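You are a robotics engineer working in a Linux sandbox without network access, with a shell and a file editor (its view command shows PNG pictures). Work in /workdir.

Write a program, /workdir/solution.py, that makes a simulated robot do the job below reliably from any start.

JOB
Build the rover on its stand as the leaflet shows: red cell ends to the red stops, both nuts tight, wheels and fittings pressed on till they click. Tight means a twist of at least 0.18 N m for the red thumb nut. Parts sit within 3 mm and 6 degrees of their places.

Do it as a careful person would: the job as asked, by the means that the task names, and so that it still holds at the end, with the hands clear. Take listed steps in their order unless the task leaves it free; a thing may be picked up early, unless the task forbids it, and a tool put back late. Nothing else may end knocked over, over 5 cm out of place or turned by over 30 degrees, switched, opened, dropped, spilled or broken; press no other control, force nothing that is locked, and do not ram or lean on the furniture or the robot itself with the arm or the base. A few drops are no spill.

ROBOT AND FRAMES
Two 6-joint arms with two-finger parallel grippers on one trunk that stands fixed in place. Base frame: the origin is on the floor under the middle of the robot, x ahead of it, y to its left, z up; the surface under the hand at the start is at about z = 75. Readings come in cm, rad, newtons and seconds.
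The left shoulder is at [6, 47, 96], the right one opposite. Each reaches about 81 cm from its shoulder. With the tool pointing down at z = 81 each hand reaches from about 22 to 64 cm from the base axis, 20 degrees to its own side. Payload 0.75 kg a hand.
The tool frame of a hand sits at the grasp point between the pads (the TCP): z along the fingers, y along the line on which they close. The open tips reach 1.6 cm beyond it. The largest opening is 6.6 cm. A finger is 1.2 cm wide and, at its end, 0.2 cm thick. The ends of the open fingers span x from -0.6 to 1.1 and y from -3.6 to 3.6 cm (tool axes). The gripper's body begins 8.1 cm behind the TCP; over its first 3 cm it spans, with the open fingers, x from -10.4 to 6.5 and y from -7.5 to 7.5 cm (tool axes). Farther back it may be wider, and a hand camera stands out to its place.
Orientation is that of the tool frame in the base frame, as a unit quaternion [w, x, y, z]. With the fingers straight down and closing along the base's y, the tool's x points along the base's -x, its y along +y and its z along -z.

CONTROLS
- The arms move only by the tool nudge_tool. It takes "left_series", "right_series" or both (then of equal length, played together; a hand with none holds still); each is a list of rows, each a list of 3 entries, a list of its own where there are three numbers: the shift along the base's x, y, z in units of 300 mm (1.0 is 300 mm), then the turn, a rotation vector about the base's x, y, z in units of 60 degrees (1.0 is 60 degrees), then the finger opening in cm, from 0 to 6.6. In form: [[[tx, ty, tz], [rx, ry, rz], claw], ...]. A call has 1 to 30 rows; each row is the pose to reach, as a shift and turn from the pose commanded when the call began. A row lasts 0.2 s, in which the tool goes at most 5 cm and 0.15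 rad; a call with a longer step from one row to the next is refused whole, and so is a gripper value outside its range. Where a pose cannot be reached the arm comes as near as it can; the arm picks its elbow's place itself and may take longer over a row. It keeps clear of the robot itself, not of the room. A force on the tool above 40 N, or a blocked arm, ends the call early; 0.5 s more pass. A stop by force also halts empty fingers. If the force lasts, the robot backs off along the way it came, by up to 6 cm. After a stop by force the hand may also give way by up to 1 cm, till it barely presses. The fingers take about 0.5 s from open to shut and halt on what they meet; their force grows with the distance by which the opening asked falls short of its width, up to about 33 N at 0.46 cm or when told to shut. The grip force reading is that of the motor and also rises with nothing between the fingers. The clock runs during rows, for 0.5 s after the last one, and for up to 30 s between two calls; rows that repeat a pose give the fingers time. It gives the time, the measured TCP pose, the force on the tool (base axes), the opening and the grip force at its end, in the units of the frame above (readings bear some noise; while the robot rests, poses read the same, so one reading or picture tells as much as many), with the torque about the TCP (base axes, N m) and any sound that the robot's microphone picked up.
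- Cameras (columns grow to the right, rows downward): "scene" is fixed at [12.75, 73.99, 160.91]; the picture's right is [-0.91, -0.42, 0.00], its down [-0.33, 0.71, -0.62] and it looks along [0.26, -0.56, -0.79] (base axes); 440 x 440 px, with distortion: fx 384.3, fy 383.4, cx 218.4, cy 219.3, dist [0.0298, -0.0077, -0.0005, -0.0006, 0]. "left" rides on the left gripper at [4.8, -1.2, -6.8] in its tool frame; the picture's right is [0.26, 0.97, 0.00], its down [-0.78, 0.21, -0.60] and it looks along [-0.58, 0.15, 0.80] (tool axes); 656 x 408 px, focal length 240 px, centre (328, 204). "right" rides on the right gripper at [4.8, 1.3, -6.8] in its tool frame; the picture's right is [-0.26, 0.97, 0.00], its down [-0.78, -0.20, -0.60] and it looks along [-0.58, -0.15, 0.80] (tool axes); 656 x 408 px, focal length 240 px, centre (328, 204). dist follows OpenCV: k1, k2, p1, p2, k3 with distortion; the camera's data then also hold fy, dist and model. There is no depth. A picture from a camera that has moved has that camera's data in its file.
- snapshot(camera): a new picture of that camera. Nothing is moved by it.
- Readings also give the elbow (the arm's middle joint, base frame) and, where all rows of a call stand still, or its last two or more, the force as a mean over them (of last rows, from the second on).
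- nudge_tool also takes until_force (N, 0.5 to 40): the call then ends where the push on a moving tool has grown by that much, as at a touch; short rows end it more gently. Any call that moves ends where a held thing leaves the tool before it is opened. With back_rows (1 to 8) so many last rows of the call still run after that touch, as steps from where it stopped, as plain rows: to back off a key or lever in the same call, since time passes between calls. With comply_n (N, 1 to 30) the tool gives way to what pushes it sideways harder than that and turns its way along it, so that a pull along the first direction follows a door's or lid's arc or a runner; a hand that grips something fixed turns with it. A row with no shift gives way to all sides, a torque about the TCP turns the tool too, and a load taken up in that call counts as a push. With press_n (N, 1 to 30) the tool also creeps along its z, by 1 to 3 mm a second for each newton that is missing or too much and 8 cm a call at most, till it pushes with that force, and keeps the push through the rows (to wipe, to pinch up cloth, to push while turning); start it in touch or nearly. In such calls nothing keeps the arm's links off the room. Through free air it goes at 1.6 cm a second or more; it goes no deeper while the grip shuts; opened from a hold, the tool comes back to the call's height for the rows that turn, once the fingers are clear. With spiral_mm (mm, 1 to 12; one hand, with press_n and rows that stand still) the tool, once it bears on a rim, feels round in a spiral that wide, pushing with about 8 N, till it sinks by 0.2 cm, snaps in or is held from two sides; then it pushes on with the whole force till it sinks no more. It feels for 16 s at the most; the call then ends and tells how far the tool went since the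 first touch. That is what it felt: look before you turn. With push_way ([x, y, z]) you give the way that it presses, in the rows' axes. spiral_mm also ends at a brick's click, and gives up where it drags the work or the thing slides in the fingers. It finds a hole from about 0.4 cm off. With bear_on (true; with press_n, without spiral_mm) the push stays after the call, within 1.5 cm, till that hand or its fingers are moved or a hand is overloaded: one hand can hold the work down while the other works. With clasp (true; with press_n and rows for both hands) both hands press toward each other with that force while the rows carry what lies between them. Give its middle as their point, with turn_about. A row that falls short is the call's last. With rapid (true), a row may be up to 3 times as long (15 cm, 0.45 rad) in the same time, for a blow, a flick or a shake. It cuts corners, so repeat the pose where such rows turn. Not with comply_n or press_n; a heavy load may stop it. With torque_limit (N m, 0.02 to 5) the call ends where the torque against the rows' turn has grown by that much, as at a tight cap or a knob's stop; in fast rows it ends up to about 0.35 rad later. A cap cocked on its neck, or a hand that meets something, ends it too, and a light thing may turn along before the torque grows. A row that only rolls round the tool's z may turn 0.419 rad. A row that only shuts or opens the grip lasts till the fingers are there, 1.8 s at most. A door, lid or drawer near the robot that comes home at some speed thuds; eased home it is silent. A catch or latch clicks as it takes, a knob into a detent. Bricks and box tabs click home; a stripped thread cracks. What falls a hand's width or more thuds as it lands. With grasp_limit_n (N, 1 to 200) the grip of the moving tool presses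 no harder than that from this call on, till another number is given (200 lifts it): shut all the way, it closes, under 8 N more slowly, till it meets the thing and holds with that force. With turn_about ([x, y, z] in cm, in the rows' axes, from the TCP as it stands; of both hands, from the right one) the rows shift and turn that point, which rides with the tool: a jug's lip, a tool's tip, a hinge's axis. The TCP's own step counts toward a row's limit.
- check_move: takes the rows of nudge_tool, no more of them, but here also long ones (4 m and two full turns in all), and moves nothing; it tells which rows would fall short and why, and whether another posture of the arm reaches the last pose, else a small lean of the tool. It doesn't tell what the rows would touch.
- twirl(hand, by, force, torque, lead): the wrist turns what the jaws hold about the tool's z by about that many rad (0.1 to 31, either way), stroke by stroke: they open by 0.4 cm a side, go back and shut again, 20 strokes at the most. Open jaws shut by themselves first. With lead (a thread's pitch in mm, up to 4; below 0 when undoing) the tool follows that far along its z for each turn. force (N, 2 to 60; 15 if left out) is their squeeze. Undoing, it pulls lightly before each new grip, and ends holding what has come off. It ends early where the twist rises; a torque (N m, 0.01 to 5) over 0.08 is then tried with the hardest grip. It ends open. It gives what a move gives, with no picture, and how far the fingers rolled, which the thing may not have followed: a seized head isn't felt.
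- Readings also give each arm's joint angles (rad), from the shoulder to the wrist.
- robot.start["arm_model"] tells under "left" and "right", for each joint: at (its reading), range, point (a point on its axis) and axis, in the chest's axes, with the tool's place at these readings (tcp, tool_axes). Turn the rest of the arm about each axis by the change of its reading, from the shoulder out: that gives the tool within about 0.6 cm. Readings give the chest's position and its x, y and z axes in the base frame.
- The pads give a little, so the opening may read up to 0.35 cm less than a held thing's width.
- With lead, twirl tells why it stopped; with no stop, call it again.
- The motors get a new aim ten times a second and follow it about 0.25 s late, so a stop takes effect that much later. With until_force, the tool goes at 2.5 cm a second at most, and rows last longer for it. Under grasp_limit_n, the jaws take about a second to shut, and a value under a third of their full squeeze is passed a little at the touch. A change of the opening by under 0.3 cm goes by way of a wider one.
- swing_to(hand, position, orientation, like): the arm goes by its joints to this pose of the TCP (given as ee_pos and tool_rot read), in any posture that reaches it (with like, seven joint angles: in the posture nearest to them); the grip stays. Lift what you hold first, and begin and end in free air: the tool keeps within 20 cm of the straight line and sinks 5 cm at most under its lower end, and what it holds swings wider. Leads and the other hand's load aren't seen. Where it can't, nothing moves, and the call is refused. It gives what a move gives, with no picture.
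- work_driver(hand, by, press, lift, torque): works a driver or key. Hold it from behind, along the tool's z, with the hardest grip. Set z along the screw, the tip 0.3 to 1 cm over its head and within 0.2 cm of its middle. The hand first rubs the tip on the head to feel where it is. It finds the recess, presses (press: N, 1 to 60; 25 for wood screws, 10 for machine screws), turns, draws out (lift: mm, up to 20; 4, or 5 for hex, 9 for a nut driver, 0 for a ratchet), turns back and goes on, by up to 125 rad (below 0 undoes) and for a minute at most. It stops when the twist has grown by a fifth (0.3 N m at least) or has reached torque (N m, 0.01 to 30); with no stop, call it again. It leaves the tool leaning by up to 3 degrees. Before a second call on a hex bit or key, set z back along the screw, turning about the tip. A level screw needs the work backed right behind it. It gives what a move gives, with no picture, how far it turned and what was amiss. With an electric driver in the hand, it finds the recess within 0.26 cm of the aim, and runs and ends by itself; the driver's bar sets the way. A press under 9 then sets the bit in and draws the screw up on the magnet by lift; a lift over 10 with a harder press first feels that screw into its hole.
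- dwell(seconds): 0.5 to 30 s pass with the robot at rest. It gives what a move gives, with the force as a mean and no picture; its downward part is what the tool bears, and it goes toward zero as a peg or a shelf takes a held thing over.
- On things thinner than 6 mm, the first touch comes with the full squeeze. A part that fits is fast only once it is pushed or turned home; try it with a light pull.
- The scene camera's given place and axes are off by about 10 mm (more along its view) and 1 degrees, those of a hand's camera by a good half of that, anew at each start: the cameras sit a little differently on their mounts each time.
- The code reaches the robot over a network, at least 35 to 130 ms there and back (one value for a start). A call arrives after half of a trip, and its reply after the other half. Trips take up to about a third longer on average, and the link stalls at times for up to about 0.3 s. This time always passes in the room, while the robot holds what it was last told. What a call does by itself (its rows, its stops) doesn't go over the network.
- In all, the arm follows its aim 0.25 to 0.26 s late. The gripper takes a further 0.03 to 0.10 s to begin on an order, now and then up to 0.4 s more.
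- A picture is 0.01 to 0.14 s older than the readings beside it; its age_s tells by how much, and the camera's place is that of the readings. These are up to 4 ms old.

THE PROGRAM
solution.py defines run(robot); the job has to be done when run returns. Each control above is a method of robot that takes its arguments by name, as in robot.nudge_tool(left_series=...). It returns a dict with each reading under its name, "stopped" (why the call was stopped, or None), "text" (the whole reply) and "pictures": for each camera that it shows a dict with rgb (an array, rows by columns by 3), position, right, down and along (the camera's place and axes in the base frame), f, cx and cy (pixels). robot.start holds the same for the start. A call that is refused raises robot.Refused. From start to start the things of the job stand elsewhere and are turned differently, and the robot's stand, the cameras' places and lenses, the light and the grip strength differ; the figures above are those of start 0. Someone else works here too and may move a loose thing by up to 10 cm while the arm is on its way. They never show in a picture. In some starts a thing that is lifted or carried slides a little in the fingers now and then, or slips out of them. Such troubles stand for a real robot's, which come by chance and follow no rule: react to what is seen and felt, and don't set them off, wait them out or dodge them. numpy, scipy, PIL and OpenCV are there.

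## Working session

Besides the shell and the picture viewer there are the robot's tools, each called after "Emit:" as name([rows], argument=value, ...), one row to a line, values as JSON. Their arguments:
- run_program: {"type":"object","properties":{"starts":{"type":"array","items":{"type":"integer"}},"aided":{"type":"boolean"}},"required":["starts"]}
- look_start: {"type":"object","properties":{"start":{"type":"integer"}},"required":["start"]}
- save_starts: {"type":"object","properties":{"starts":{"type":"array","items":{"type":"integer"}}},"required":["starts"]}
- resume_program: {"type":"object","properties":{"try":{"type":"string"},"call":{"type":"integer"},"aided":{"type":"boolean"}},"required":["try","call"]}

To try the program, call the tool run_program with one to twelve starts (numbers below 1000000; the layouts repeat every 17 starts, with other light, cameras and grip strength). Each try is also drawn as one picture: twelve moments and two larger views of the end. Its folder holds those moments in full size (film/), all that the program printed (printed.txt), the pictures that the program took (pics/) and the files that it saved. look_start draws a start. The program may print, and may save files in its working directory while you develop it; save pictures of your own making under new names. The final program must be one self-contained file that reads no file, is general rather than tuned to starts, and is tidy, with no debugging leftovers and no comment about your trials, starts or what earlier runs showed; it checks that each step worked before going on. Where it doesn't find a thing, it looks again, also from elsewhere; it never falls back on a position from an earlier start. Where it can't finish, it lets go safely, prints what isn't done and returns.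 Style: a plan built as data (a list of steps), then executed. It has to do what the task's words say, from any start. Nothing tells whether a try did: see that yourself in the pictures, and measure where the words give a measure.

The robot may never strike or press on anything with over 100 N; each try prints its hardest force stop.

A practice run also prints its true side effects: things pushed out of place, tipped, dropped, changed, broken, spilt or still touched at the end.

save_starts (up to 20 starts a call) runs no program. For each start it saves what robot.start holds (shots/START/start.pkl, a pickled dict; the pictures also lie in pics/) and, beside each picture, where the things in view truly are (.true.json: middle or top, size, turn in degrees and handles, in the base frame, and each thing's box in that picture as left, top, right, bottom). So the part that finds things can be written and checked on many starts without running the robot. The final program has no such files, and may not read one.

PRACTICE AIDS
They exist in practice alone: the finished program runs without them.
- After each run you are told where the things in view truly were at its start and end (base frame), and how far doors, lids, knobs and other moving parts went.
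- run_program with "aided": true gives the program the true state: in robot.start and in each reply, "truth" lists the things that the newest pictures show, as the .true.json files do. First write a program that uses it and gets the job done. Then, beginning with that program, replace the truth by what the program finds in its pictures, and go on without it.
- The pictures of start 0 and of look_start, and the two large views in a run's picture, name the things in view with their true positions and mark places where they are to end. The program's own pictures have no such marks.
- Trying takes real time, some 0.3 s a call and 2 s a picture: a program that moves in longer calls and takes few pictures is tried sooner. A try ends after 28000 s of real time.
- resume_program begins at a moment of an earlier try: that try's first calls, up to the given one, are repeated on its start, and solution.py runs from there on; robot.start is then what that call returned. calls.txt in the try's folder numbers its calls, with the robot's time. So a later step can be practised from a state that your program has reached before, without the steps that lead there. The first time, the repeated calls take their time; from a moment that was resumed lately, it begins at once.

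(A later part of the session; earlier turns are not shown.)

View /workdir/v.png

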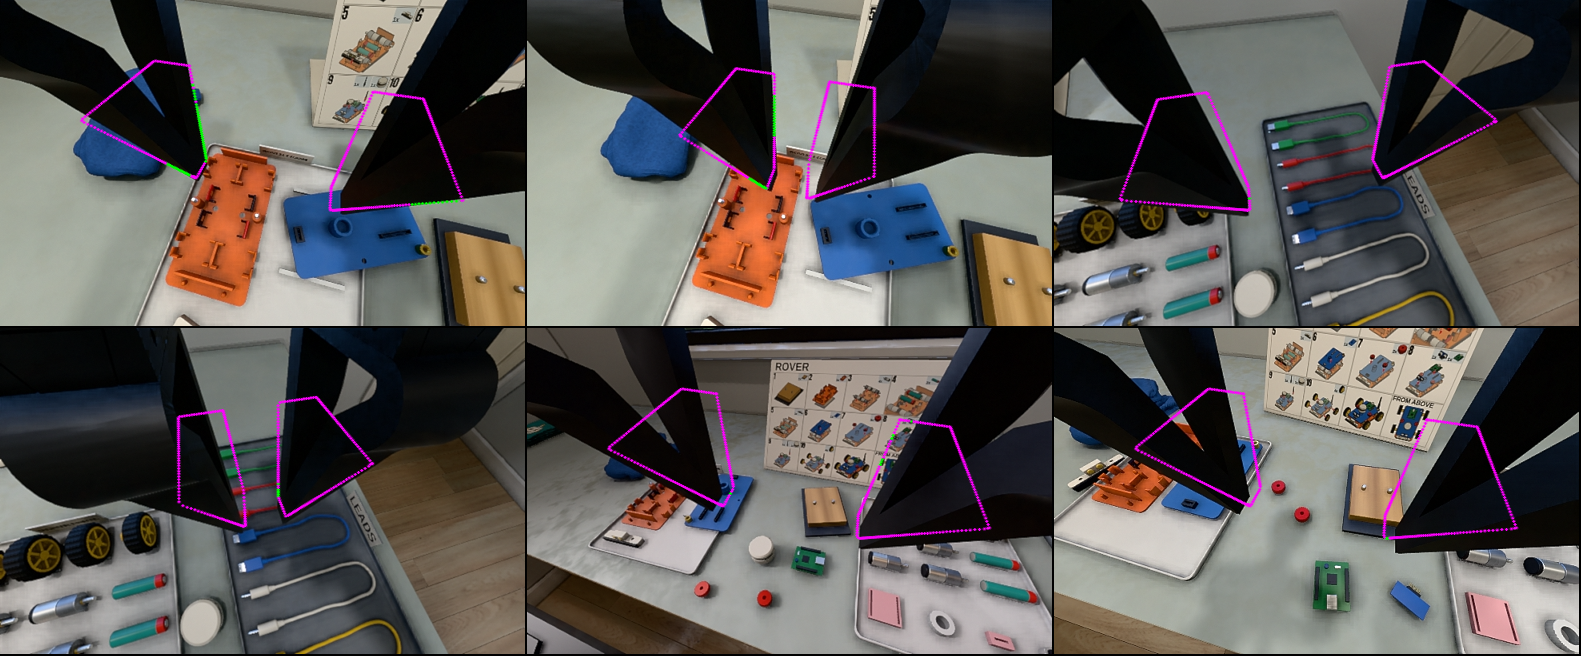

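```bash
cd /workdir && ls -la . src dev runs | head -80 && wc -l src/* dev/*
```

```text
.:
total 14640
drwxr-xr-x 10 agent agent    4096 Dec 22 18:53 .
drwxr-xr-x 22 root  root     4096 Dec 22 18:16 ..
drwxr-xr-x  2 agent agent    4096 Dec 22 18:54 dev
drwxr-xr-x  2 agent agent    4096 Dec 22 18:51 g
-rw-r--r--  1 agent agent 2247993 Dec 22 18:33 leaf0.png
-rw-r--r--  1 agent agent 2222288 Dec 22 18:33 leaf1.png
-rw-r--r--  1 agent agent 2318022 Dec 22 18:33 leaf2.png
drwxr-xr-x  2 agent agent    4096 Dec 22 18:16 pics
drwxr-xr-x 22 agent agent    4096 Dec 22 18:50 runs
-rw-r--r--  1 agent agent 2666696 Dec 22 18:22 sc_a.png
-rw-r--r--  1 agent agent 2359364 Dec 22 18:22 sc_b.png
drwxr-xr-x 36 agent agent    4096 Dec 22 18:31 shots
-rw-r--r--  1 agent agent    4567 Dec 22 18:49 solution.py
drwxr-xr-x  2 agent agent    4096 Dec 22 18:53 src
drwxr-xr-x  3 agent agent    4096 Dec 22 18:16 start0
drwxr-xr-x  2 agent agent    4096 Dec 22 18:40 sv
-rw-r--r--  1 agent agent 1507176 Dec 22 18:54 v.png
-rw-r--r--  1 agent agent 1604560 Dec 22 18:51 v2.png

dev:
total 40
drwxr-xr-x  2 agent agent 4096 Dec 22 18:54 .
drwxr-xr-x 10 agent agent 4096 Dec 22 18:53 ..
-rw-r--r--  1 agent agent 2904 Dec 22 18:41 base0.py
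-rw-r--r--  1 agent agent  597 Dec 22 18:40 crop.py
-rw-r--r--  1 agent agent  274 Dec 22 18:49 dry.py
-rw-r--r--  1 agent agent 1252 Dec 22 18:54 fing.py
-rw-r--r--  1 agent agent  555 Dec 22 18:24 geo.py
-rw-r--r--  1 agent agent  711 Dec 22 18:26 mont.py
-rw-r--r--  1 agent agent 5802 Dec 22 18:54 tools.py

runs:
total 88
drwxr-xr-x 22 agent agent 4096 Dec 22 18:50 .
drwxr-xr-x 10 agent agent 4096 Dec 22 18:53 ..
drwxr-xr-x  3 agent agent 4096 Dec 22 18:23 002_start2
drwxr-xr-x  4 agent agent 4096 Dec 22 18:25 003_start2
drwxr-xr-x  4 agent agent 4096 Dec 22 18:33 005_start2
drwxr-xr-x  4 agent agent 4096 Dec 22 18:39 006_start2
drwxr-xr-x  4 agent agent 4096 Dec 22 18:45 007_start2
drwxr-xr-x  4 agent agent 4096 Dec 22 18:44 007_start3
drwxr-xr-x  4 agent agent 4096 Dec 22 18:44 007_start4
drwxr-xr-x  4 agent agent 4096 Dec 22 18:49 008_start0
drwxr-xr-x  4 agent agent 4096 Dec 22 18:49 008_start1
drwxr-xr-x  4 agent agent 4096 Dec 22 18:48 008_start10
drwxr-xr-x  4 agent agent 4096 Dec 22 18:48 008_start11
drwxr-xr-x  4 agent agent 4096 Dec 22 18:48 008_start12
drwxr-xr-x  4 agent agent 4096 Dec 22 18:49 008_start2
drwxr-xr-x  4 agent agent 4096 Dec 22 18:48 008_start3
drwxr-xr-x  4 agent agent 4096 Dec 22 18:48 008_start5
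drwxr-xr-x  4 agent agent 4096 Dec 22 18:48 008_start6
drwxr-xr-x  4 agent agent 4096 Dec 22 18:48 008_start7
drwxr-xr-x  4 agent agent 4096 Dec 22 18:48 008_start8
drwxr-xr-x  4 agent agent 4096 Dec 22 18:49 008_start9
drwxr-xr-x  4 agent agent 4096 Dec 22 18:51 009_start2

src:
total 28
drwxr-xr-x  2 agent agent  4096 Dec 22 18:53 .
drwxr-xr-x 10 agent agent  4096 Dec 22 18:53 ..
-rw-r--r--  1 agent agent  7146 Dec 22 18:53 a_geometry.py
-rw-r--r--  1 agent agent 10908 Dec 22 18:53 c_vision.py
  198 src/a_geometry.py
  195 src/c_vision.py
   54 dev/base0.py
   10 dev/crop.py
    6 dev/dry.py
   22 dev/fing.py
   13 dev/geo.py
   14 dev/mont.py
   83 dev/tools.py
  595 total
```

```bash
cd /workdir && cat src/a_geometry.py src/c_vision.py
```

```text
"""Builds the toy rover on its stand with two arms and their hand cameras.

Lengths are in cm and angles in rad; poses are 4 x 4 matrices.
"""
import itertools

import cv2
import numpy as np
from scipy.spatial import ConvexHull
from scipy.spatial.transform import Rotation

cv2.setNumThreads(1)
PI = np.pi
DEG = PI / 180
TABLE = 75.0


# ---------------------------------------------------------------- poses

def turn(vector):
    return cv2.Rodrigues(np.array(vector, float))[0]


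def turn_vector(matrix):
    return Rotation.from_matrix(matrix).as_rotvec()


def pose(place=(0, 0, 0), axes=None):
    out = np.eye(4)
    out[:3, 3] = place
    if axes is not None:
        out[:3, :3] = axes
    return out


def shift(x=0.0, y=0.0, z=0.0):
    return pose((x, y, z))


def rot_x(angle):
    c, s = np.cos(angle), np.sin(angle)
    return np.array([[1, 0, 0, 0], [0, c, -s, 0], [0, s, c, 0], [0, 0, 0, 1.0]])


def rot_y(angle):
    c, s = np.cos(angle), np.sin(angle)
    return np.array([[c, 0, s, 0], [0, 1, 0, 0], [-s, 0, c, 0], [0, 0, 0, 1.0]])


def rot_z(angle):
    c, s = np.cos(angle), np.sin(angle)
    return np.array([[c, -s, 0, 0], [s, c, 0, 0], [0, 0, 1, 0], [0, 0, 0, 1.0]])


def inv(a):
    return pose(-a[:3, :3].T @ a[:3, 3], a[:3, :3].T)


def carry(a, points):
    return np.asarray(points, float) @ a[:3, :3].T + a[:3, 3]


def unit(v):
    v = np.asarray(v, float)
    return v / (np.linalg.norm(v, axis=-1, keepdims=True) + 1e-12)


def norm(v):
    return float(np.linalg.norm(v))


def wrap(angle):
    return (angle + PI) % (2 * PI) - PI


def moved(a, step):
    """The pose shifted by step[:3] and turned about its own origin by step[3:], in outer axes."""
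    return pose(a[:3, 3] + step[:3], turn(step[3:]) @ a[:3, :3])


def step_between(a, b):
    return np.r_[b[:3, 3] - a[:3, 3], turn_vector(b[:3, :3] @ a[:3, :3].T)]


def turn_onto(a, b):
    """The smallest rotation that takes direction a to direction b."""
    cross = np.cross(a, b)
    if norm(cross) < 1e-9 and np.dot(a, b) < 0:
        return turn(PI * unit(np.cross(a, np.roll(a, 1) + 0.1)))
    return turn(unit(cross) * np.arctan2(norm(cross), np.dot(a, b)))


def heading(a):
    return float(np.arctan2(a[1, 0], a[0, 0]))


# ---------------------------------------------------------------- solids

class Solid:
    """A convex body of one material; holes are convex bodies cut out of it."""

    def __init__(self, corners, material, holes=()):
        self.corners = np.array(corners, float)
        self.material = material
        self.holes = list(holes)
        hull = ConvexHull(self.corners)
        same = np.abs(hull.equations[:, None] - hull.equations[None]).max(2) < 1e-6
        first, face = np.unique(same.argmax(1), return_inverse=True)
        self.planes = hull.equations[first]
        edges = [(*np.delete(hull.simplices[i], k), face[i], face[j])
                 for i, row in enumerate(hull.neighbors) for k, j in enumerate(row)
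                 if j > i and face[i] != face[j]]
        self.edges = np.array(edges)
        self.sharp = (self.planes[self.edges[:, 2], :3] * self.planes[self.edges[:, 3], :3]).sum(1) < 0.8
        self.centre = (self.corners.min(0) + self.corners.max(0)) / 2
        self.radius = np.linalg.norm(self.corners - self.centre, axis=1).max()

    def at(self, where):
        out = object.__new__(Solid)
        out.__dict__.update(self.__dict__)
        out.corners, out.centre = carry(where, self.corners), carry(where, self.centre)
        normals = self.planes[:, :3] @ where[:3, :3].T
        out.planes = np.c_[normals, self.planes[:, 3] - normals @ where[:3, 3]]
        out.holes = [hole.at(where) for hole in self.holes]
        return out

    def span(self, eye, rays):
        """Where rays enter and leave, and through which planes."""
        slope = rays @ self.planes[:, :3].T
        reach = -(self.planes[:, :3] @ eye + self.planes[:, 3]) / np.where(slope == 0, 1e-12, slope)
        enter, leave = np.where(slope < 0, reach, -np.inf), np.where(slope >= 0, reach, np.inf)
        return enter.max(1), leave.min(1), enter.argmax(1), leave.argmin(1)

    def distance(self, points):
        """A lower bound of the distance to points; negative inside."""
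        return (points @ self.planes[:, :3].T + self.planes[:, 3]).max(-1)

    def outlines(self, eye, cut=False):
        """End points of the sharp edges and of the contours seen from the eye."""
        facing = self.planes[:, :3] @ eye + self.planes[:, 3] > 0
        a, b = facing[self.edges[:, 2]], facing[self.edges[:, 3]]
        keep = self.sharp if cut else (self.sharp & (a | b)) | (a != b)
        return self.corners[self.edges[keep, :2]]


def box(xs, ys, zs, material, holes=()):
    return Solid(list(itertools.product(xs, ys, zs)), material, holes)


def lathe(profile, material, x=0.0, y=0.0, holes=()):
    """A round body about a line along z, from (height, radius) pairs."""
    count = 24 if max(r for _, r in profile) > 0.7 else 12
    angles = (np.arange(count) + 0.5) * 2 * PI / count
    grow = 1 + (PI / count) ** 2 / 3
    return Solid([(x + grow * r * np.cos(a), y + grow * r * np.sin(a), z) for z, r in profile for a in angles],
                 material, holes)


def rod(zs, radius, material, x=0.0, y=0.0, holes=()):
    return lathe([(z, radius) for z in zs], material, x, y, holes)


def slab(xs, ys, zs, corner, material, holes=()):
    """A plate with rounded corners."""
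    middles = [(xs[1] - corner, ys[1] - corner), (xs[0] + corner, ys[1] - corner),
               (xs[0] + corner, ys[0] + corner), (xs[1] - corner, ys[0] + corner)]
    return Solid([(x + corner * np.cos(a), y + corner * np.sin(a), z)
                  for k, (x, y) in enumerate(middles) for a in (k + np.arange(5) / 4) * PI / 2 for z in zs],
                 material, holes)


def placed(solids, where):
    return [solid.at(where) for solid in solids]


def cast(solids, eye, rays):
    """For each unit ray the distance to the first solid, that solid's index (or -1) and its normal."""
    depth, index, normal = np.full(len(rays), np.inf), np.full(len(rays), -1), np.zeros((len(rays), 3))
    if not solids:
        return depth, index, normal
    offsets = np.array([s.centre for s in solids]) - eye
    clear = (offsets ** 2).sum(1) - np.array([s.radius for s in solids]) ** 2
    near = (offsets @ rays.T > np.sqrt(np.maximum(clear, 0))[:, None]) | (clear < 0)[:, None]
    for i, solid in enumerate(solids):
        which = np.flatnonzero(near[i])
        if not len(which):
            continue
        enter, leave, plane, _ = solid.span(eye, rays[which])
        facing = solid.planes[plane, :3]
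        for hole in solid.holes:
            start, end, _, wall = hole.span(eye, rays[which])
            through = (start <= enter + 1e-6) & (enter < end)
            enter = np.where(through, end, enter)
            facing = np.where(through[:, None], -hole.planes[wall, :3], facing)
        hit = (enter < leave - 1e-5) & (enter > 0) & (enter < depth[which])
        which = which[hit]
        depth[which], index[which], normal[which] = enter[hit], i, facing[hit]
    return depth, index, normal


# ---------------------------------------------------------------- seeing

# Hue in degrees, its tolerance, and the least saturation of the coloured materials.
HUES = {"orange": (18, 11, 0.5), "red": (1, 11, 0.35), "blue": (214, 18, 0.35), "teal": (172, 14, 0.35),
        "green": (138, 25, 0.25), "yellow": (44, 11, 0.4), "wood": (33, 10, 0.3)}
MATERIALS = list(HUES) + ["black", "slate", "white", "metal", "open"]
CODE = {name: i for i, name in enumerate(MATERIALS)}
OPEN = CODE["open"]
# How surely a material differs from whatever lies behind it.
DISTINCT = np.array([0.8] * len(HUES) + [0.7, 0.3, 0.0, 0.0, 0.0])


def ramp(value, low, high):
    return np.clip((value - low) / (high - low), 0, 1)


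class View:
    """One picture of a hand camera, with how well each pixel suits each material."""

    def __init__(self, picture, camera, gain=(1, 1, 1)):
        self.camera = camera
        self.f, self.middle = picture["f"], np.array([picture["cx"], picture["cy"]]) - 0.5
        self.rgb = picture["rgb"].astype(np.float32) * np.float32(gain)
        self.height, self.width = self.rgb.shape[:2]
        self.blockers = []
        soft = cv2.GaussianBlur(self.rgb, (0, 0), 0.7)
        hue, saturation, value = cv2.split(cv2.cvtColor(soft, cv2.COLOR_RGB2HSV))
        saturation = saturation * value / (value + 12)
        suits = [ramp(saturation, 0.6 * least, 1.1 * least)
                 * ramp(np.abs((hue - middle + 180) % 360 - 180), 1.5 * spread, 0.7 * spread)
                 for middle, spread, least in HUES.values()]
        grey = ramp(saturation, 0.45, 0.25)
        suits += [ramp(value, 105, 50), ramp(value, 150, 100), grey * ramp(value, 45, 95),
                  0.5 + 0.5 * grey, np.ones_like(value)]
        self.suits = np.array(suits, np.float32)

    def project(self, points):
        local = (points - self.camera[:3, 3]) @ self.camera[:3, :3]
        return local[..., :2] / np.maximum(local[..., 2:], 0.3) * self.f + self.middle

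    def rays(self, pixels):
        flat = (np.asarray(pixels, float) - self.middle) / self.f
        return unit(np.concatenate([flat, np.ones_like(flat[..., :1])], -1)) @ self.camera[:3, :3].T

    def inside(self, pixels, margin=2):
        return ((pixels >= margin) & (pixels <= [self.width - 1 - margin, self.height - 1 - margin])).all(-1)

    def suit(self, materials, pixels):
        at = np.rint(pixels).astype(int)
        return self.suits[materials, at[..., 1].clip(0, self.height - 1), at[..., 0].clip(0, self.width - 1)]

    def colours(self, pixels):
        pixels = pixels.astype(np.float32)
        return cv2.remap(self.rgb, pixels[..., 0], pixels[..., 1], cv2.INTER_LINEAR, borderMode=cv2.BORDER_REPLICATE)


class Outline:
    """Points on those edges of some solids that a view should show, and what lies on their two sides."""

    def __init__(self, view, solids, others=(), spacing=4.0, most=500):
        eye = view.camera[:3, 3]
        lines = [s.outlines(eye) for s in solids] + [h.outlines(eye, True) for s in solids for h in s.holes]
        owners = list(range(len(solids))) + [i for i, s in enumerate(solids) for _ in s.holes]
        owner = np.repeat(owners, [len(a) for a in lines])
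        lines = np.concatenate(lines)
        ends = view.project(lines)
        lengths = np.minimum(np.linalg.norm(ends[:, 1] - ends[:, 0], axis=1), 500)
        total = np.cumsum(lengths)
        marks = np.arange(spacing / 2, total[-1], max(spacing, total[-1] / (3 * most)))
        line = np.searchsorted(total, marks)
        share = ((total[line] - marks) / lengths[line])[:, None]
        points = lines[line, 0] * share + lines[line, 1] * (1 - share)
        pixels = view.project(points)
        keep = view.inside(pixels, 3) & ((points - eye) @ view.camera[:3, 2] > 1)
        points, pixels, line = points[keep], pixels[keep], line[keep]
        tangent = unit(lines[line, 1] - lines[line, 0])
        along = unit(view.project(points + 0.01 * tangent) - pixels)
        normal = along[:, ::-1] * [1, -1]
        scene = list(solids) + list(others) + view.blockers
        rays = view.rays(np.concatenate([pixels - 1.2 * normal, pixels + 1.2 * normal, pixels]))
        depth, index, facing = (a.reshape(3, len(points), *a.shape[1:]) for a in cast(scene, eye, rays))
        distance = np.linalg.norm(points - eye, axis=1)
        slack = 0.1 + 0.025 * distance
        material = np.array([CODE[s.material] for s in scene] + [OPEN])[index[:2]]
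        front = depth[:2] < distance + slack
        shown = (depth[2] > distance - 0.05) & (depth[:2] > distance - slack).all(0)
        shown &= (front & (index[:2] >= 0) & (index[:2] < len(solids))).any(0)
        unlike = material[0] != material[1]
        crease = ((facing[0] * facing[1]).sum(1) < 0.8) | (front[0] != front[1])
        dark = np.isin(material, (CODE["black"], CODE["slate"])).all(0)
        keep = shown & (unlike | crease) & ~dark
        if len(scene) > len(solids):
            fringe = view.rays(np.concatenate([pixels - 3.5 * normal, pixels + 3.5 * normal]))
            keep &= (cast(scene[len(solids):], eye, fringe)[0].reshape(2, -1) > distance - 2 * slack).all(0)
        self.view, self.count = view, int(keep.sum())
        self.points, self.pixels, self.normal = points[keep], pixels[keep], normal[keep]
        self.tangent, self.share, self.line, self.owner = tangent[keep], share, line[keep], owner[line[keep]]
        self.material = material[:, keep]
        self.weight = np.where(unlike[keep], 1.0, 0.4)

    def slopes(self, origin):
        """How many pixels each point moves across its edge for a small step of the body about origin."""
        axes, eye = self.view.camera[:3, :3], self.view.camera[:3, 3]
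        local = (self.points - eye) @ axes
        across = (self.normal * local[:, :2]).sum(1) / local[:, 2]
        gradient = (np.c_[self.normal, -across] * (self.view.f / local[:, 2:])) @ axes.T
        return np.c_[gradient, np.cross(self.points - origin, gradient)]

    def evidence(self, reach):
        """Strength (0 to 1) and exact offset of the picture's edges at each whole pixel across the outline."""
        offsets = np.arange(-reach - 2, reach + 3)
        spots = self.pixels[:, None] + offsets[:, None] * self.normal[:, None]
        along = (self.normal[:, ::-1] * [1, -1])[:, None]
        rows = [self.view.colours(spots + k * along) for k in (-1.2, 0, 1.2)]
        colours = sum(rows) / 3
        change = np.linalg.norm(colours[:, 2:] - colours[:, :-2], axis=2) / 2
        sideways = np.linalg.norm(rows[2] - rows[0], axis=2)[:, 2:-2] / 2.4
        before, here, after = change[:, :-2], change[:, 1:-1], change[:, 2:]
        peak = (here >= before) & (here > after)
        exact = offsets[2:-2] + peak * 0.5 * (before - after) / np.minimum(before - 2 * here + after, -1e-3)
        light = np.minimum(colours[:, :-4].max(2), colours[:, 4:].max(2))
        contrast = (here / (3.5 + 0.05 * light)) ** 2
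        strength = peak * contrast / (1 + contrast) * ramp(sideways / (here + 1e-3), 0.9, 0.4)
        for side, own in enumerate((spots[:, :-4], spots[:, 4:])):
            mine, other = self.material[side][:, None], self.material[1 - side][:, None]
            strength = strength * (0.15 + 0.85 * self.view.suit(mine, own))
            strength = strength * (1 - DISTINCT[other] * (mine != other) * self.view.suit(other, own))
        return strength * self.view.inside(spots[:, 2:-2], 1), exact


class Fit:
    """A pose found in pictures: score is the share of the outline that was seen where it should be."""

    def __init__(self, where, score=0.0, count=0, information=None):
        self.pose, self.score, self.count = where, score, count
        self.information = np.zeros((6, 6)) if information is None else information


def spread(place, angle):
    """A covariance of a step from its standard deviations in cm and degrees."""
    return np.diag(np.r_[np.ones(3) * place, np.ones(3) * angle * DEG] ** 2)


def match(strength, exact, predicted, width):
    """Soft choice of an edge for each outline point: its weight and its offset."""
    chance = strength * np.exp(-0.5 * ((exact - predicted[:, None]) / width) ** 2)
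    total = chance.sum(1)
    return total / (total + 0.12), (chance * exact).sum(1) / (total + 1e-9), chance.max(1)


def fit(views, solids, guess, covariance, others=(), rounds=3, tries=1500):
    """Fits a body's edges to the pictures, from a guess of known covariance."""
    random = np.random.default_rng(0)
    prior, where, result = np.linalg.inv(covariance), guess, Fit(guess)
    root = np.linalg.cholesky(covariance)
    for number in range(rounds):
        body = placed(solids, where)
        outlines = [o for o in (Outline(view, body, others) for view in views) if o.count > 3]
        if sum(o.count for o in outlines) < 12:
            return Fit(guess)
        slopes = np.concatenate([o.slopes(where[:3, 3]) for o in outlines])
        weight = np.concatenate([o.weight for o in outlines])
        doubt = np.sqrt(((slopes @ root) ** 2).sum(1).mean())
        reach = int(np.clip(2.5 * doubt * 0.45 ** number, 4, 26))
        strength, exact = (np.concatenate(a) for a in zip(*(o.evidence(reach) for o in outlines)))
        so_far = step_between(guess, where)
        trust = min(1.0, 60 / weight.sum())
        starts, widths = [np.zeros(6)], (2.0, 1.4, 1.0, 0.8, 0.7, 0.7)
        if reach > 4 and tries:
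            draws = random.normal(size=(tries, 6)) * random.choice([0.5, 1, 1.3], (tries, 1)) @ root.T * 0.45 ** number
            width = max(1.5, reach / 8)
            table = cv2.GaussianBlur(np.pad(strength, ((0, 0), (8, 8))), (17, 1), width) * width * 2.5
            table = np.minimum(table, 1) * weight[:, None]
            some = random.permutation(len(weight))[:150]
            column = np.rint(draws @ slopes[some].T).astype(int).clip(-reach - 8, reach + 8) + reach + 8
            starts += list(draws[np.argsort(-table[some, column].sum(1))[:6 if number == 0 else 2]])
            widths = (1.5 * width, 1.5 * width, width) + widths
        best = None
        for step in starts:
            for width in widths:
                sure, offset, _ = match(strength, exact, slopes @ step, width)
                weighted = slopes * (sure * weight * trust / (0.5 * width) ** 2)[:, None]
                information = weighted.T @ slopes
                step = np.linalg.solve(information + prior, weighted.T @ offset - prior @ so_far)
            score = match(strength, exact, slopes @ step, 1.0)[2] @ weight / weight.sum()
            merit = score - 0.004 * (step + so_far) @ prior @ (step + so_far)
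            if best is None or merit > best[0]:
                best = merit, score, step, information
        where = moved(where, best[2])
        result = Fit(where, best[1], len(weight), best[3])
        if number and np.abs(slopes @ best[2]).max() < 0.7:
            break
    return result
```

```bash
cd /workdir && cat dev/tools.py dev/base0.py dev/fing.py dev/dry.py dev/mont.py dev/crop.py
```

```text
import sys,glob,pickle,json,os,time
for _f in sorted(glob.glob('/workdir/src/*.py')): exec(compile(open(_f).read(),_f,'exec'),globals())
np.set_printoptions(precision=2,suppress=True,linewidth=170)
def campose(p): return pose(p['position'],Rotation.from_matrix(np.array([p['right'],p['down'],p['along']]).T).as_matrix())
def draw(view,solids,others=(),scale=2,crop=None,text='',raw=False,ev=True):
    im=np.clip(view.rgb,0,255).astype(np.uint8)[:,:,::-1]
    o=Outline(view,solids,others,spacing=3,most=1500)
    if crop is None:
        if o.count: lo=o.pixels.min(0)-14; hi=o.pixels.max(0)+14
        else: lo,hi=np.array([0,0]),np.array([656,408])
        crop=[int(max(0,lo[0])),int(max(0,lo[1])),int(min(656,hi[0])),int(min(408,hi[1]))]
    if scale>50: scale=min(scale/(crop[2]-crop[0]),0.75*scale/(crop[3]-crop[1]))
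    im=cv2.resize(im[crop[1]:crop[3],crop[0]:crop[2]],None,fx=scale,fy=scale,interpolation=cv2.INTER_CUBIC)
    if not raw and o.count:
        s,e=o.evidence(3); good=match(s,e,np.zeros(o.count),1.)[2]
        for p,g in zip(o.pixels,good):
            q=((p-crop[:2]+0.5)*scale-0.5)*16
            cv2.circle(im,(int(q[0]),int(q[1])),14,(0,255,0) if g>0.3 else (255,0,255),-1,cv2.LINE_AA,4)
    im=im[::-1,::-1].copy(); cv2.putText(im,text,(3,14),0,0.5,(0,255,255),1)
    return im
def montage(ims,cols,out='/workdir/v.png'):
    rows=[]
    for i in range(0,len(ims),cols):
        r=ims[i:i+cols]; h=max(a.shape[0] for a in r)
        rows.append(np.hstack([cv2.copyMakeBorder(a,0,h-a.shape[0]+2,0,2,0) for a in r]))
    w=max(r.shape[1] for r in rows)
    cv2.imwrite(out,np.vstack([cv2.copyMakeBorder(r,0,0,0,w-r.shape[1],0) for r in rows]))
def ortho(view,where,xs,ys,z,ppc=40,grid=True):
    X,Y=np.meshgrid(np.arange(xs[0],xs[1],1/ppc),np.arange(ys[1],ys[0],-1/ppc))
    px=view.project(carry(where,np.stack([X,Y,np.full_like(X,z)],-1))).astype(np.float32)
    im=np.clip(cv2.remap(view.rgb,px[...,0],px[...,1],cv2.INTER_CUBIC),0,255).astype(np.uint8)[:,:,::-1].copy()
    if grid:
        for x in range(int(np.ceil(xs[0])),int(xs[1])+1):
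            for y in range(int(np.ceil(ys[0])),int(ys[1])+1):
                cv2.circle(im,(int(round((x-xs[0])*ppc)),int(round((ys[1]-y)*ppc))),2 if x==0 or y==0 else 1,(0,255,0),-1)
            cv2.putText(im,str(x),(int((x-xs[0])*ppc)-5,10),0,0.35,(0,255,255),1)
        for y in range(int(np.ceil(ys[0])),int(ys[1])+1): cv2.putText(im,str(y),(0,int((ys[1]-y)*ppc)+4),0,0.35,(0,255,255),1)
    return im
def q2T(p,q): return pose(p,Rotation.from_quat([q[1],q[2],q[3],q[0]]).as_matrix())
def refine_dims(build,dims,obs,free=None,rounds=5,sig=0.15,reach=4,verbose=True,fixprior=None):
    """obs: list of dicts(view,pose,cov,[arg],[others],[group]); dims refined together with one pose per group."""
    names=list(free or dims); d0=dict(dims); dims=dict(dims)
    for it in range(rounds):
        n=len(names); groups={}
        for i,o in enumerate(obs): groups.setdefault(o.get('group',i),[]).append(o)
        H=np.diag([1/(sig[k] if isinstance(sig,dict) else sig)**2 for k in names]); b=H@np.array([d0[k]-dims[k] for k in names]); cache={}; store=[]; sc=[]
        for g in groups.values():
            A=np.zeros((n+6,n+6)); r=np.zeros(n+6)
            for o in g:
                key=o.get('arg')
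                if key not in cache:
                    mk=(lambda d:build(d,key)) if key is not None else build
                    base=mk(dims); flat=lambda S:np.concatenate([s.corners for s in S]+[h.corners for s in S for h in s.holes])
                    c0=flat(base); cache[key]=(base,np.stack([(flat(mk({**dims,k:dims[k]+1e-3}))-c0)/1e-3 for k in names],-1) if names else np.zeros((len(c0),3,0)))
                base,D=cache[key]; body=placed(base,o['pose']); v=o['view']
                ol=Outline(v,body,o.get('others',()),most=900)
                if ol.count<8: continue
                eye=v.camera[:3,3]; idx=[]; off=0
                for s,cut in [(s,False) for s in body]+[(h,True) for s in body for h in s.holes]:
                    f=s.planes[:,:3]@eye+s.planes[:,3]>0; a_,b_=f[s.edges[:,2]],f[s.edges[:,3]]
                    keep=s.sharp if cut else (s.sharp&(a_|b_))|(a_!=b_)
                    idx.append(s.edges[keep,:2]+off); off+=len(s.corners)
                idx=np.concatenate(idx)[ol.line]; C=np.concatenate([s.corners for s in body]+[h.corners for s in body for h in s.holes])
                t=(np.linalg.norm(ol.points-C[idx[:,0]],axis=1)/np.linalg.norm(C[idx[:,1]]-C[idx[:,0]],axis=1))[:,None,None]
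                dP=D[idx[:,0]]*(1-t)+D[idx[:,1]]*t
                J=ol.slopes(o['pose'][:3,3]); Jd=np.einsum('ni,nik->nk',J[:,:3]@o['pose'][:3,:3],dP)
                s_,e_=ol.evidence(reach+3); wd=max(0.8,reach*0.6*0.65**it)
                sure,offs,bst=match(s_,e_,np.zeros(ol.count),wd); sc.append(match(s_,e_,np.zeros(ol.count),1.)[2]@ol.weight/ol.weight.sum())
                JJ=np.c_[Jd,J]; W=sure*ol.weight*0.3/0.5**2
                A+=(JJ*W[:,None]).T@JJ; r+=JJ.T@(W*offs)
            P=np.linalg.inv(g[0]['cov']); g[0].setdefault('pose0',g[0]['pose'])
            A[n:,n:]+=P; r[n:]-=P@step_between(g[0]['pose0'],g[0]['pose'])
            K=np.linalg.inv(A[n:,n:]); H+=A[:n,:n]-A[:n,n:]@K@A[n:,:n]; b+=r[:n]-A[:n,n:]@K@r[n:]; store.append((g,K,A[n:,:n],r[n:]))
        x=np.linalg.solve(H,b) if n else np.zeros(0)
        for k,v in zip(names,x): dims[k]=dims[k]+v
        for g,K,B,r in store:
            new=moved(g[0]['pose'],K@(r-B@x))
            for o in g: o['pose']=new
    if verbose and n:
        sd=np.sqrt(np.diag(np.linalg.inv(H)))
        print('score %.2f'%np.mean(sc),' '.join('%s=%.3f%s'%(k,dims[k],'' if s<0.02 else '(%.2f)'%s) for k,s in zip(names,sd)))
    return dims
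def loadstart(s): return pickle.load(open(f'/workdir/shots/{s}/start.pkl','rb'))
import numpy as np, cv2, pickle, time
from scipy.spatial.transform import Rotation as Rot
def q2R(q): return Rot.from_quat([q[1],q[2],q[3],q[0]]).as_matrix()
def R2q(R):
    q=Rot.from_matrix(R).as_quat(); return [float(q[3]),float(q[0]),float(q[1]),float(q[2])]
def rv(v): return Rot.from_rotvec(v).as_matrix()
DOWN=np.diag([-1.,1,-1])
def down(yaw=0,pitch=0): return rv([0,0,np.radians(yaw)])@rv([0,-np.radians(pitch),0])@DOWN
class Arm:
    def __init__(s,robot,side):
        s.r=robot; s.side=side; s.last=robot.start
        s.pc=s.p.copy(); s.Rc=s.R.copy(); s.claw=6.6
    @property
    def p(s): return np.array(s.last[s.side+'_ee_pos'],float)
    @property
    def R(s): return q2R(s.last[s.side+'_tool_rot'])
    def go(s,p,R=None,claw=None,step=4.,hold=0,**kw):
        if R is None: R=s.Rc
        if claw is not None: s.claw=claw
        dp=np.array(p,float)-s.pc; w=Rot.from_matrix(R@s.Rc.T).as_rotvec()
        n=int(max(1,np.ceil(np.linalg.norm(dp)/step),np.ceil(np.linalg.norm(w)/0.14)))
        rows=[[list(dp*(i+1)/n/30),list(w*(i+1)/n/(np.pi/3)),s.claw] for i in range(n)]
        rows+=[rows[-1]]*hold
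        s.last=s.r.nudge_tool(**{s.side+'_series':rows},**kw)
        s.pc=np.array(p,float); s.Rc=R
        return s.last
SIDE={'left':1,'right':-1}
LIM=np.array([[-3.054,3.054],[-1.815,1.2217],[0.035,3.1067],[-3.054,3.054],[-1.8326,2.199],[-3.054,3.054]])
UP=np.hypot(5.955,30.); UPA=np.arctan2(5.955,30.)
def Rz(a): c,s=np.cos(a),np.sin(a); return np.array([[c,-s,0],[s,c,0],[0,0,1.]])
def Ry(a): c,s=np.cos(a),np.sin(a); return np.array([[c,0,s],[0,1.,0],[-s,0,c]])
def Rx(a): c,s=np.cos(a),np.sin(a); return np.array([[1.,0,0],[0,c,-s],[0,s,c]])
def ik(side,p,R):
    s=-SIDE[side]; w=np.array(p)-19.97*R[:,2]-[6,47*SIDE[side],96]
    a=np.arctan2(w[1],w[0]); r=np.hypot(w[0],w[1]); d=np.hypot(r,w[2])
    c=(d*d-UP*UP-900)/(60*UP)
    if abs(c)>1: return None
    e=np.arccos(c); up=np.arctan2(r,w[2])-np.arctan2(30*np.sin(e),UP+30*np.cos(e))
    q2=up-UPA; q4=e+UPA
    M=(Rz(a)@Ry(q2+q4)).T@R
    q6=np.arccos(np.clip(M[2,2],-1,1)); q5=np.arctan2(M[1,2],M[0,2]); q7=np.arctan2(M[2,1],-M[2,0])
    return np.array([s*a,q2,q4,s*q5,q6,s*q7])
def ok(side,p,R,m=0.05):
    q=ik(side,p,R); return q is not None and np.all(q>LIM[:,0]+m) and np.all(q<LIM[:,1]-m) and q[2]>0.4
CAM={'left':np.array([4.8,-1.2,-6.8]),'right':np.array([4.8,1.3,-6.8])}
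def viewpose(side,T,d,az,el,aim=(-0.30,0.0,1)):
    """tool pose whose camera sees T from azimuth az (direction of view), el degrees below the horizon"""
    R=down(az,90-el-np.degrees(np.arctan(-aim[0])))
    dirc=R@np.array([aim[0],0.12*SIDE[side],1.]); dirc/=np.linalg.norm(dirc)
    return np.array(T)-dirc*d-R@CAM[side],R
def fk(side,q):
    s=-SIDE[side]; R=Rz(s*q[0])@Ry(q[1]); p=np.array([6,47.*SIDE[side],96])+R@[5.955,0,30]
    R=R@Ry(q[2]); p=p+R@[0,0,30.]; R=R@Rz(s*q[3])@Ry(q[4])@Rz(s*q[5])
    return p+R@[0,0,19.97],R
exec(open('/workdir/dev/tools.py').read())
Ms={}
for side in ('left','right'):
    M=[inv(q2T(st[side+'_ee_pos'],st[side+'_tool_rot']))@campose(st['pictures'][side]) for st in map(loadstart,range(34))]
    Ms[side]=pose(np.mean([m[:3,3] for m in M],0),Rotation.from_matrix([m[:3,:3] for m in M]).mean().as_matrix())
    print(side,Ms[side][:3,3].round(3).tolist(),turn_vector(Ms[side][:3,:3]).round(4).tolist(),np.std([step_between(Ms[side],m) for m in M],0))
def fingers(d,gap):
    out=[]
    for s,k in ((1,'p'),(-1,'m')):
        g=gap/2; z0=d['z0']; z1=-3.0
        pts=[(x,s*(g+y),z) for z,xs,ys in ((z0,(d['xa'],d['xb']),(d['i0'],d['t0'])),(z1,(d['xc'],d['xd']),(d['i1'],d['t1']))) for x in xs for y in ys]
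        out.append(Solid(pts,'black'))
    return out
d=dict(z0=1.6,xa=-.6,xb=.6,xc=-1.6,xd=2.0,i0=0,i1=0.0,t0=.1,t1=1.5)
if __name__=='__main__':
    log=pickle.load(open('runs/009_start2/log.pkl','rb'))
    ims=[]
    for i in (8,11,14,17):
        n,side,r,p=log[i]; v=View(p,Ms[side]); ims.append(draw(v,fingers(d,r[side+'_finger_gap']),scale=0.8,crop=[0,0,656,408]))
    for s in (0,1):
        st=loadstart(s); ims.append(draw(View(st['pictures']['left'],Ms['left']),fingers(d,6.6),scale=0.8,crop=[0,0,656,408]))
    montage(ims,3)
import pickle,runpy,sys,os
class R:
    class Refused(Exception): pass
    start=pickle.load(open('/workdir/shots/2/start.pkl','rb'))
    def __getattr__(s,k): return lambda **kw: s.start
os.chdir('/tmp'); runpy.run_path('/workdir/solution.py')['run'](R()); print('dry ok')
import sys,cv2,numpy as np,glob
# usage: mont.py out cols scale rot180 files...
out,cols,sc,rot=sys.argv[1],int(sys.argv[2]),float(sys.argv[3]),int(sys.argv[4])
ims=[]
for f in sys.argv[5:]:
    im=cv2.imread(f)
    if rot: im=im[::-1,::-1].copy()
    im=cv2.resize(im,None,fx=sc,fy=sc,interpolation=cv2.INTER_CUBIC if sc>1 else cv2.INTER_AREA)
    cv2.putText(im,f.split('/')[-1][:-4],(3,14),0,0.5,(0,255,255),1)
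    ims.append(im)
h=max(i.shape[0] for i in ims); w=max(i.shape[1] for i in ims)
ims=[cv2.copyMakeBorder(i,0,h-i.shape[0],0,w-i.shape[1],0) for i in ims]
while len(ims)%cols: ims.append(np.zeros_like(ims[0]))
cv2.imwrite(out,np.vstack([np.hstack(ims[i:i+cols]) for i in range(0,len(ims),cols)]))
import sys,cv2,numpy as np
# usage: crop.py out cols scale x0 y0 x1 y1 files...   (coordinates in the 180-degree rotated picture)
out,cols,sc=sys.argv[1],int(sys.argv[2]),float(sys.argv[3]); x0,y0,x1,y1=map(int,sys.argv[4:8])
ims=[]
for f in sys.argv[8:]:
    im=cv2.imread(f)[::-1,::-1][y0:y1,x0:x1]
    im=cv2.resize(im,None,fx=sc,fy=sc,interpolation=cv2.INTER_CUBIC)
    cv2.putText(im,f.split('/')[-1][:-4],(3,14),0,0.5,(0,255,255),1); ims.append(im)
while len(ims)%cols: ims.append(np.zeros_like(ims[0]))
cv2.imwrite(out,np.vstack([np.hstack(ims[i:i+cols]) for i in range(0,len(ims),cols)]))
```

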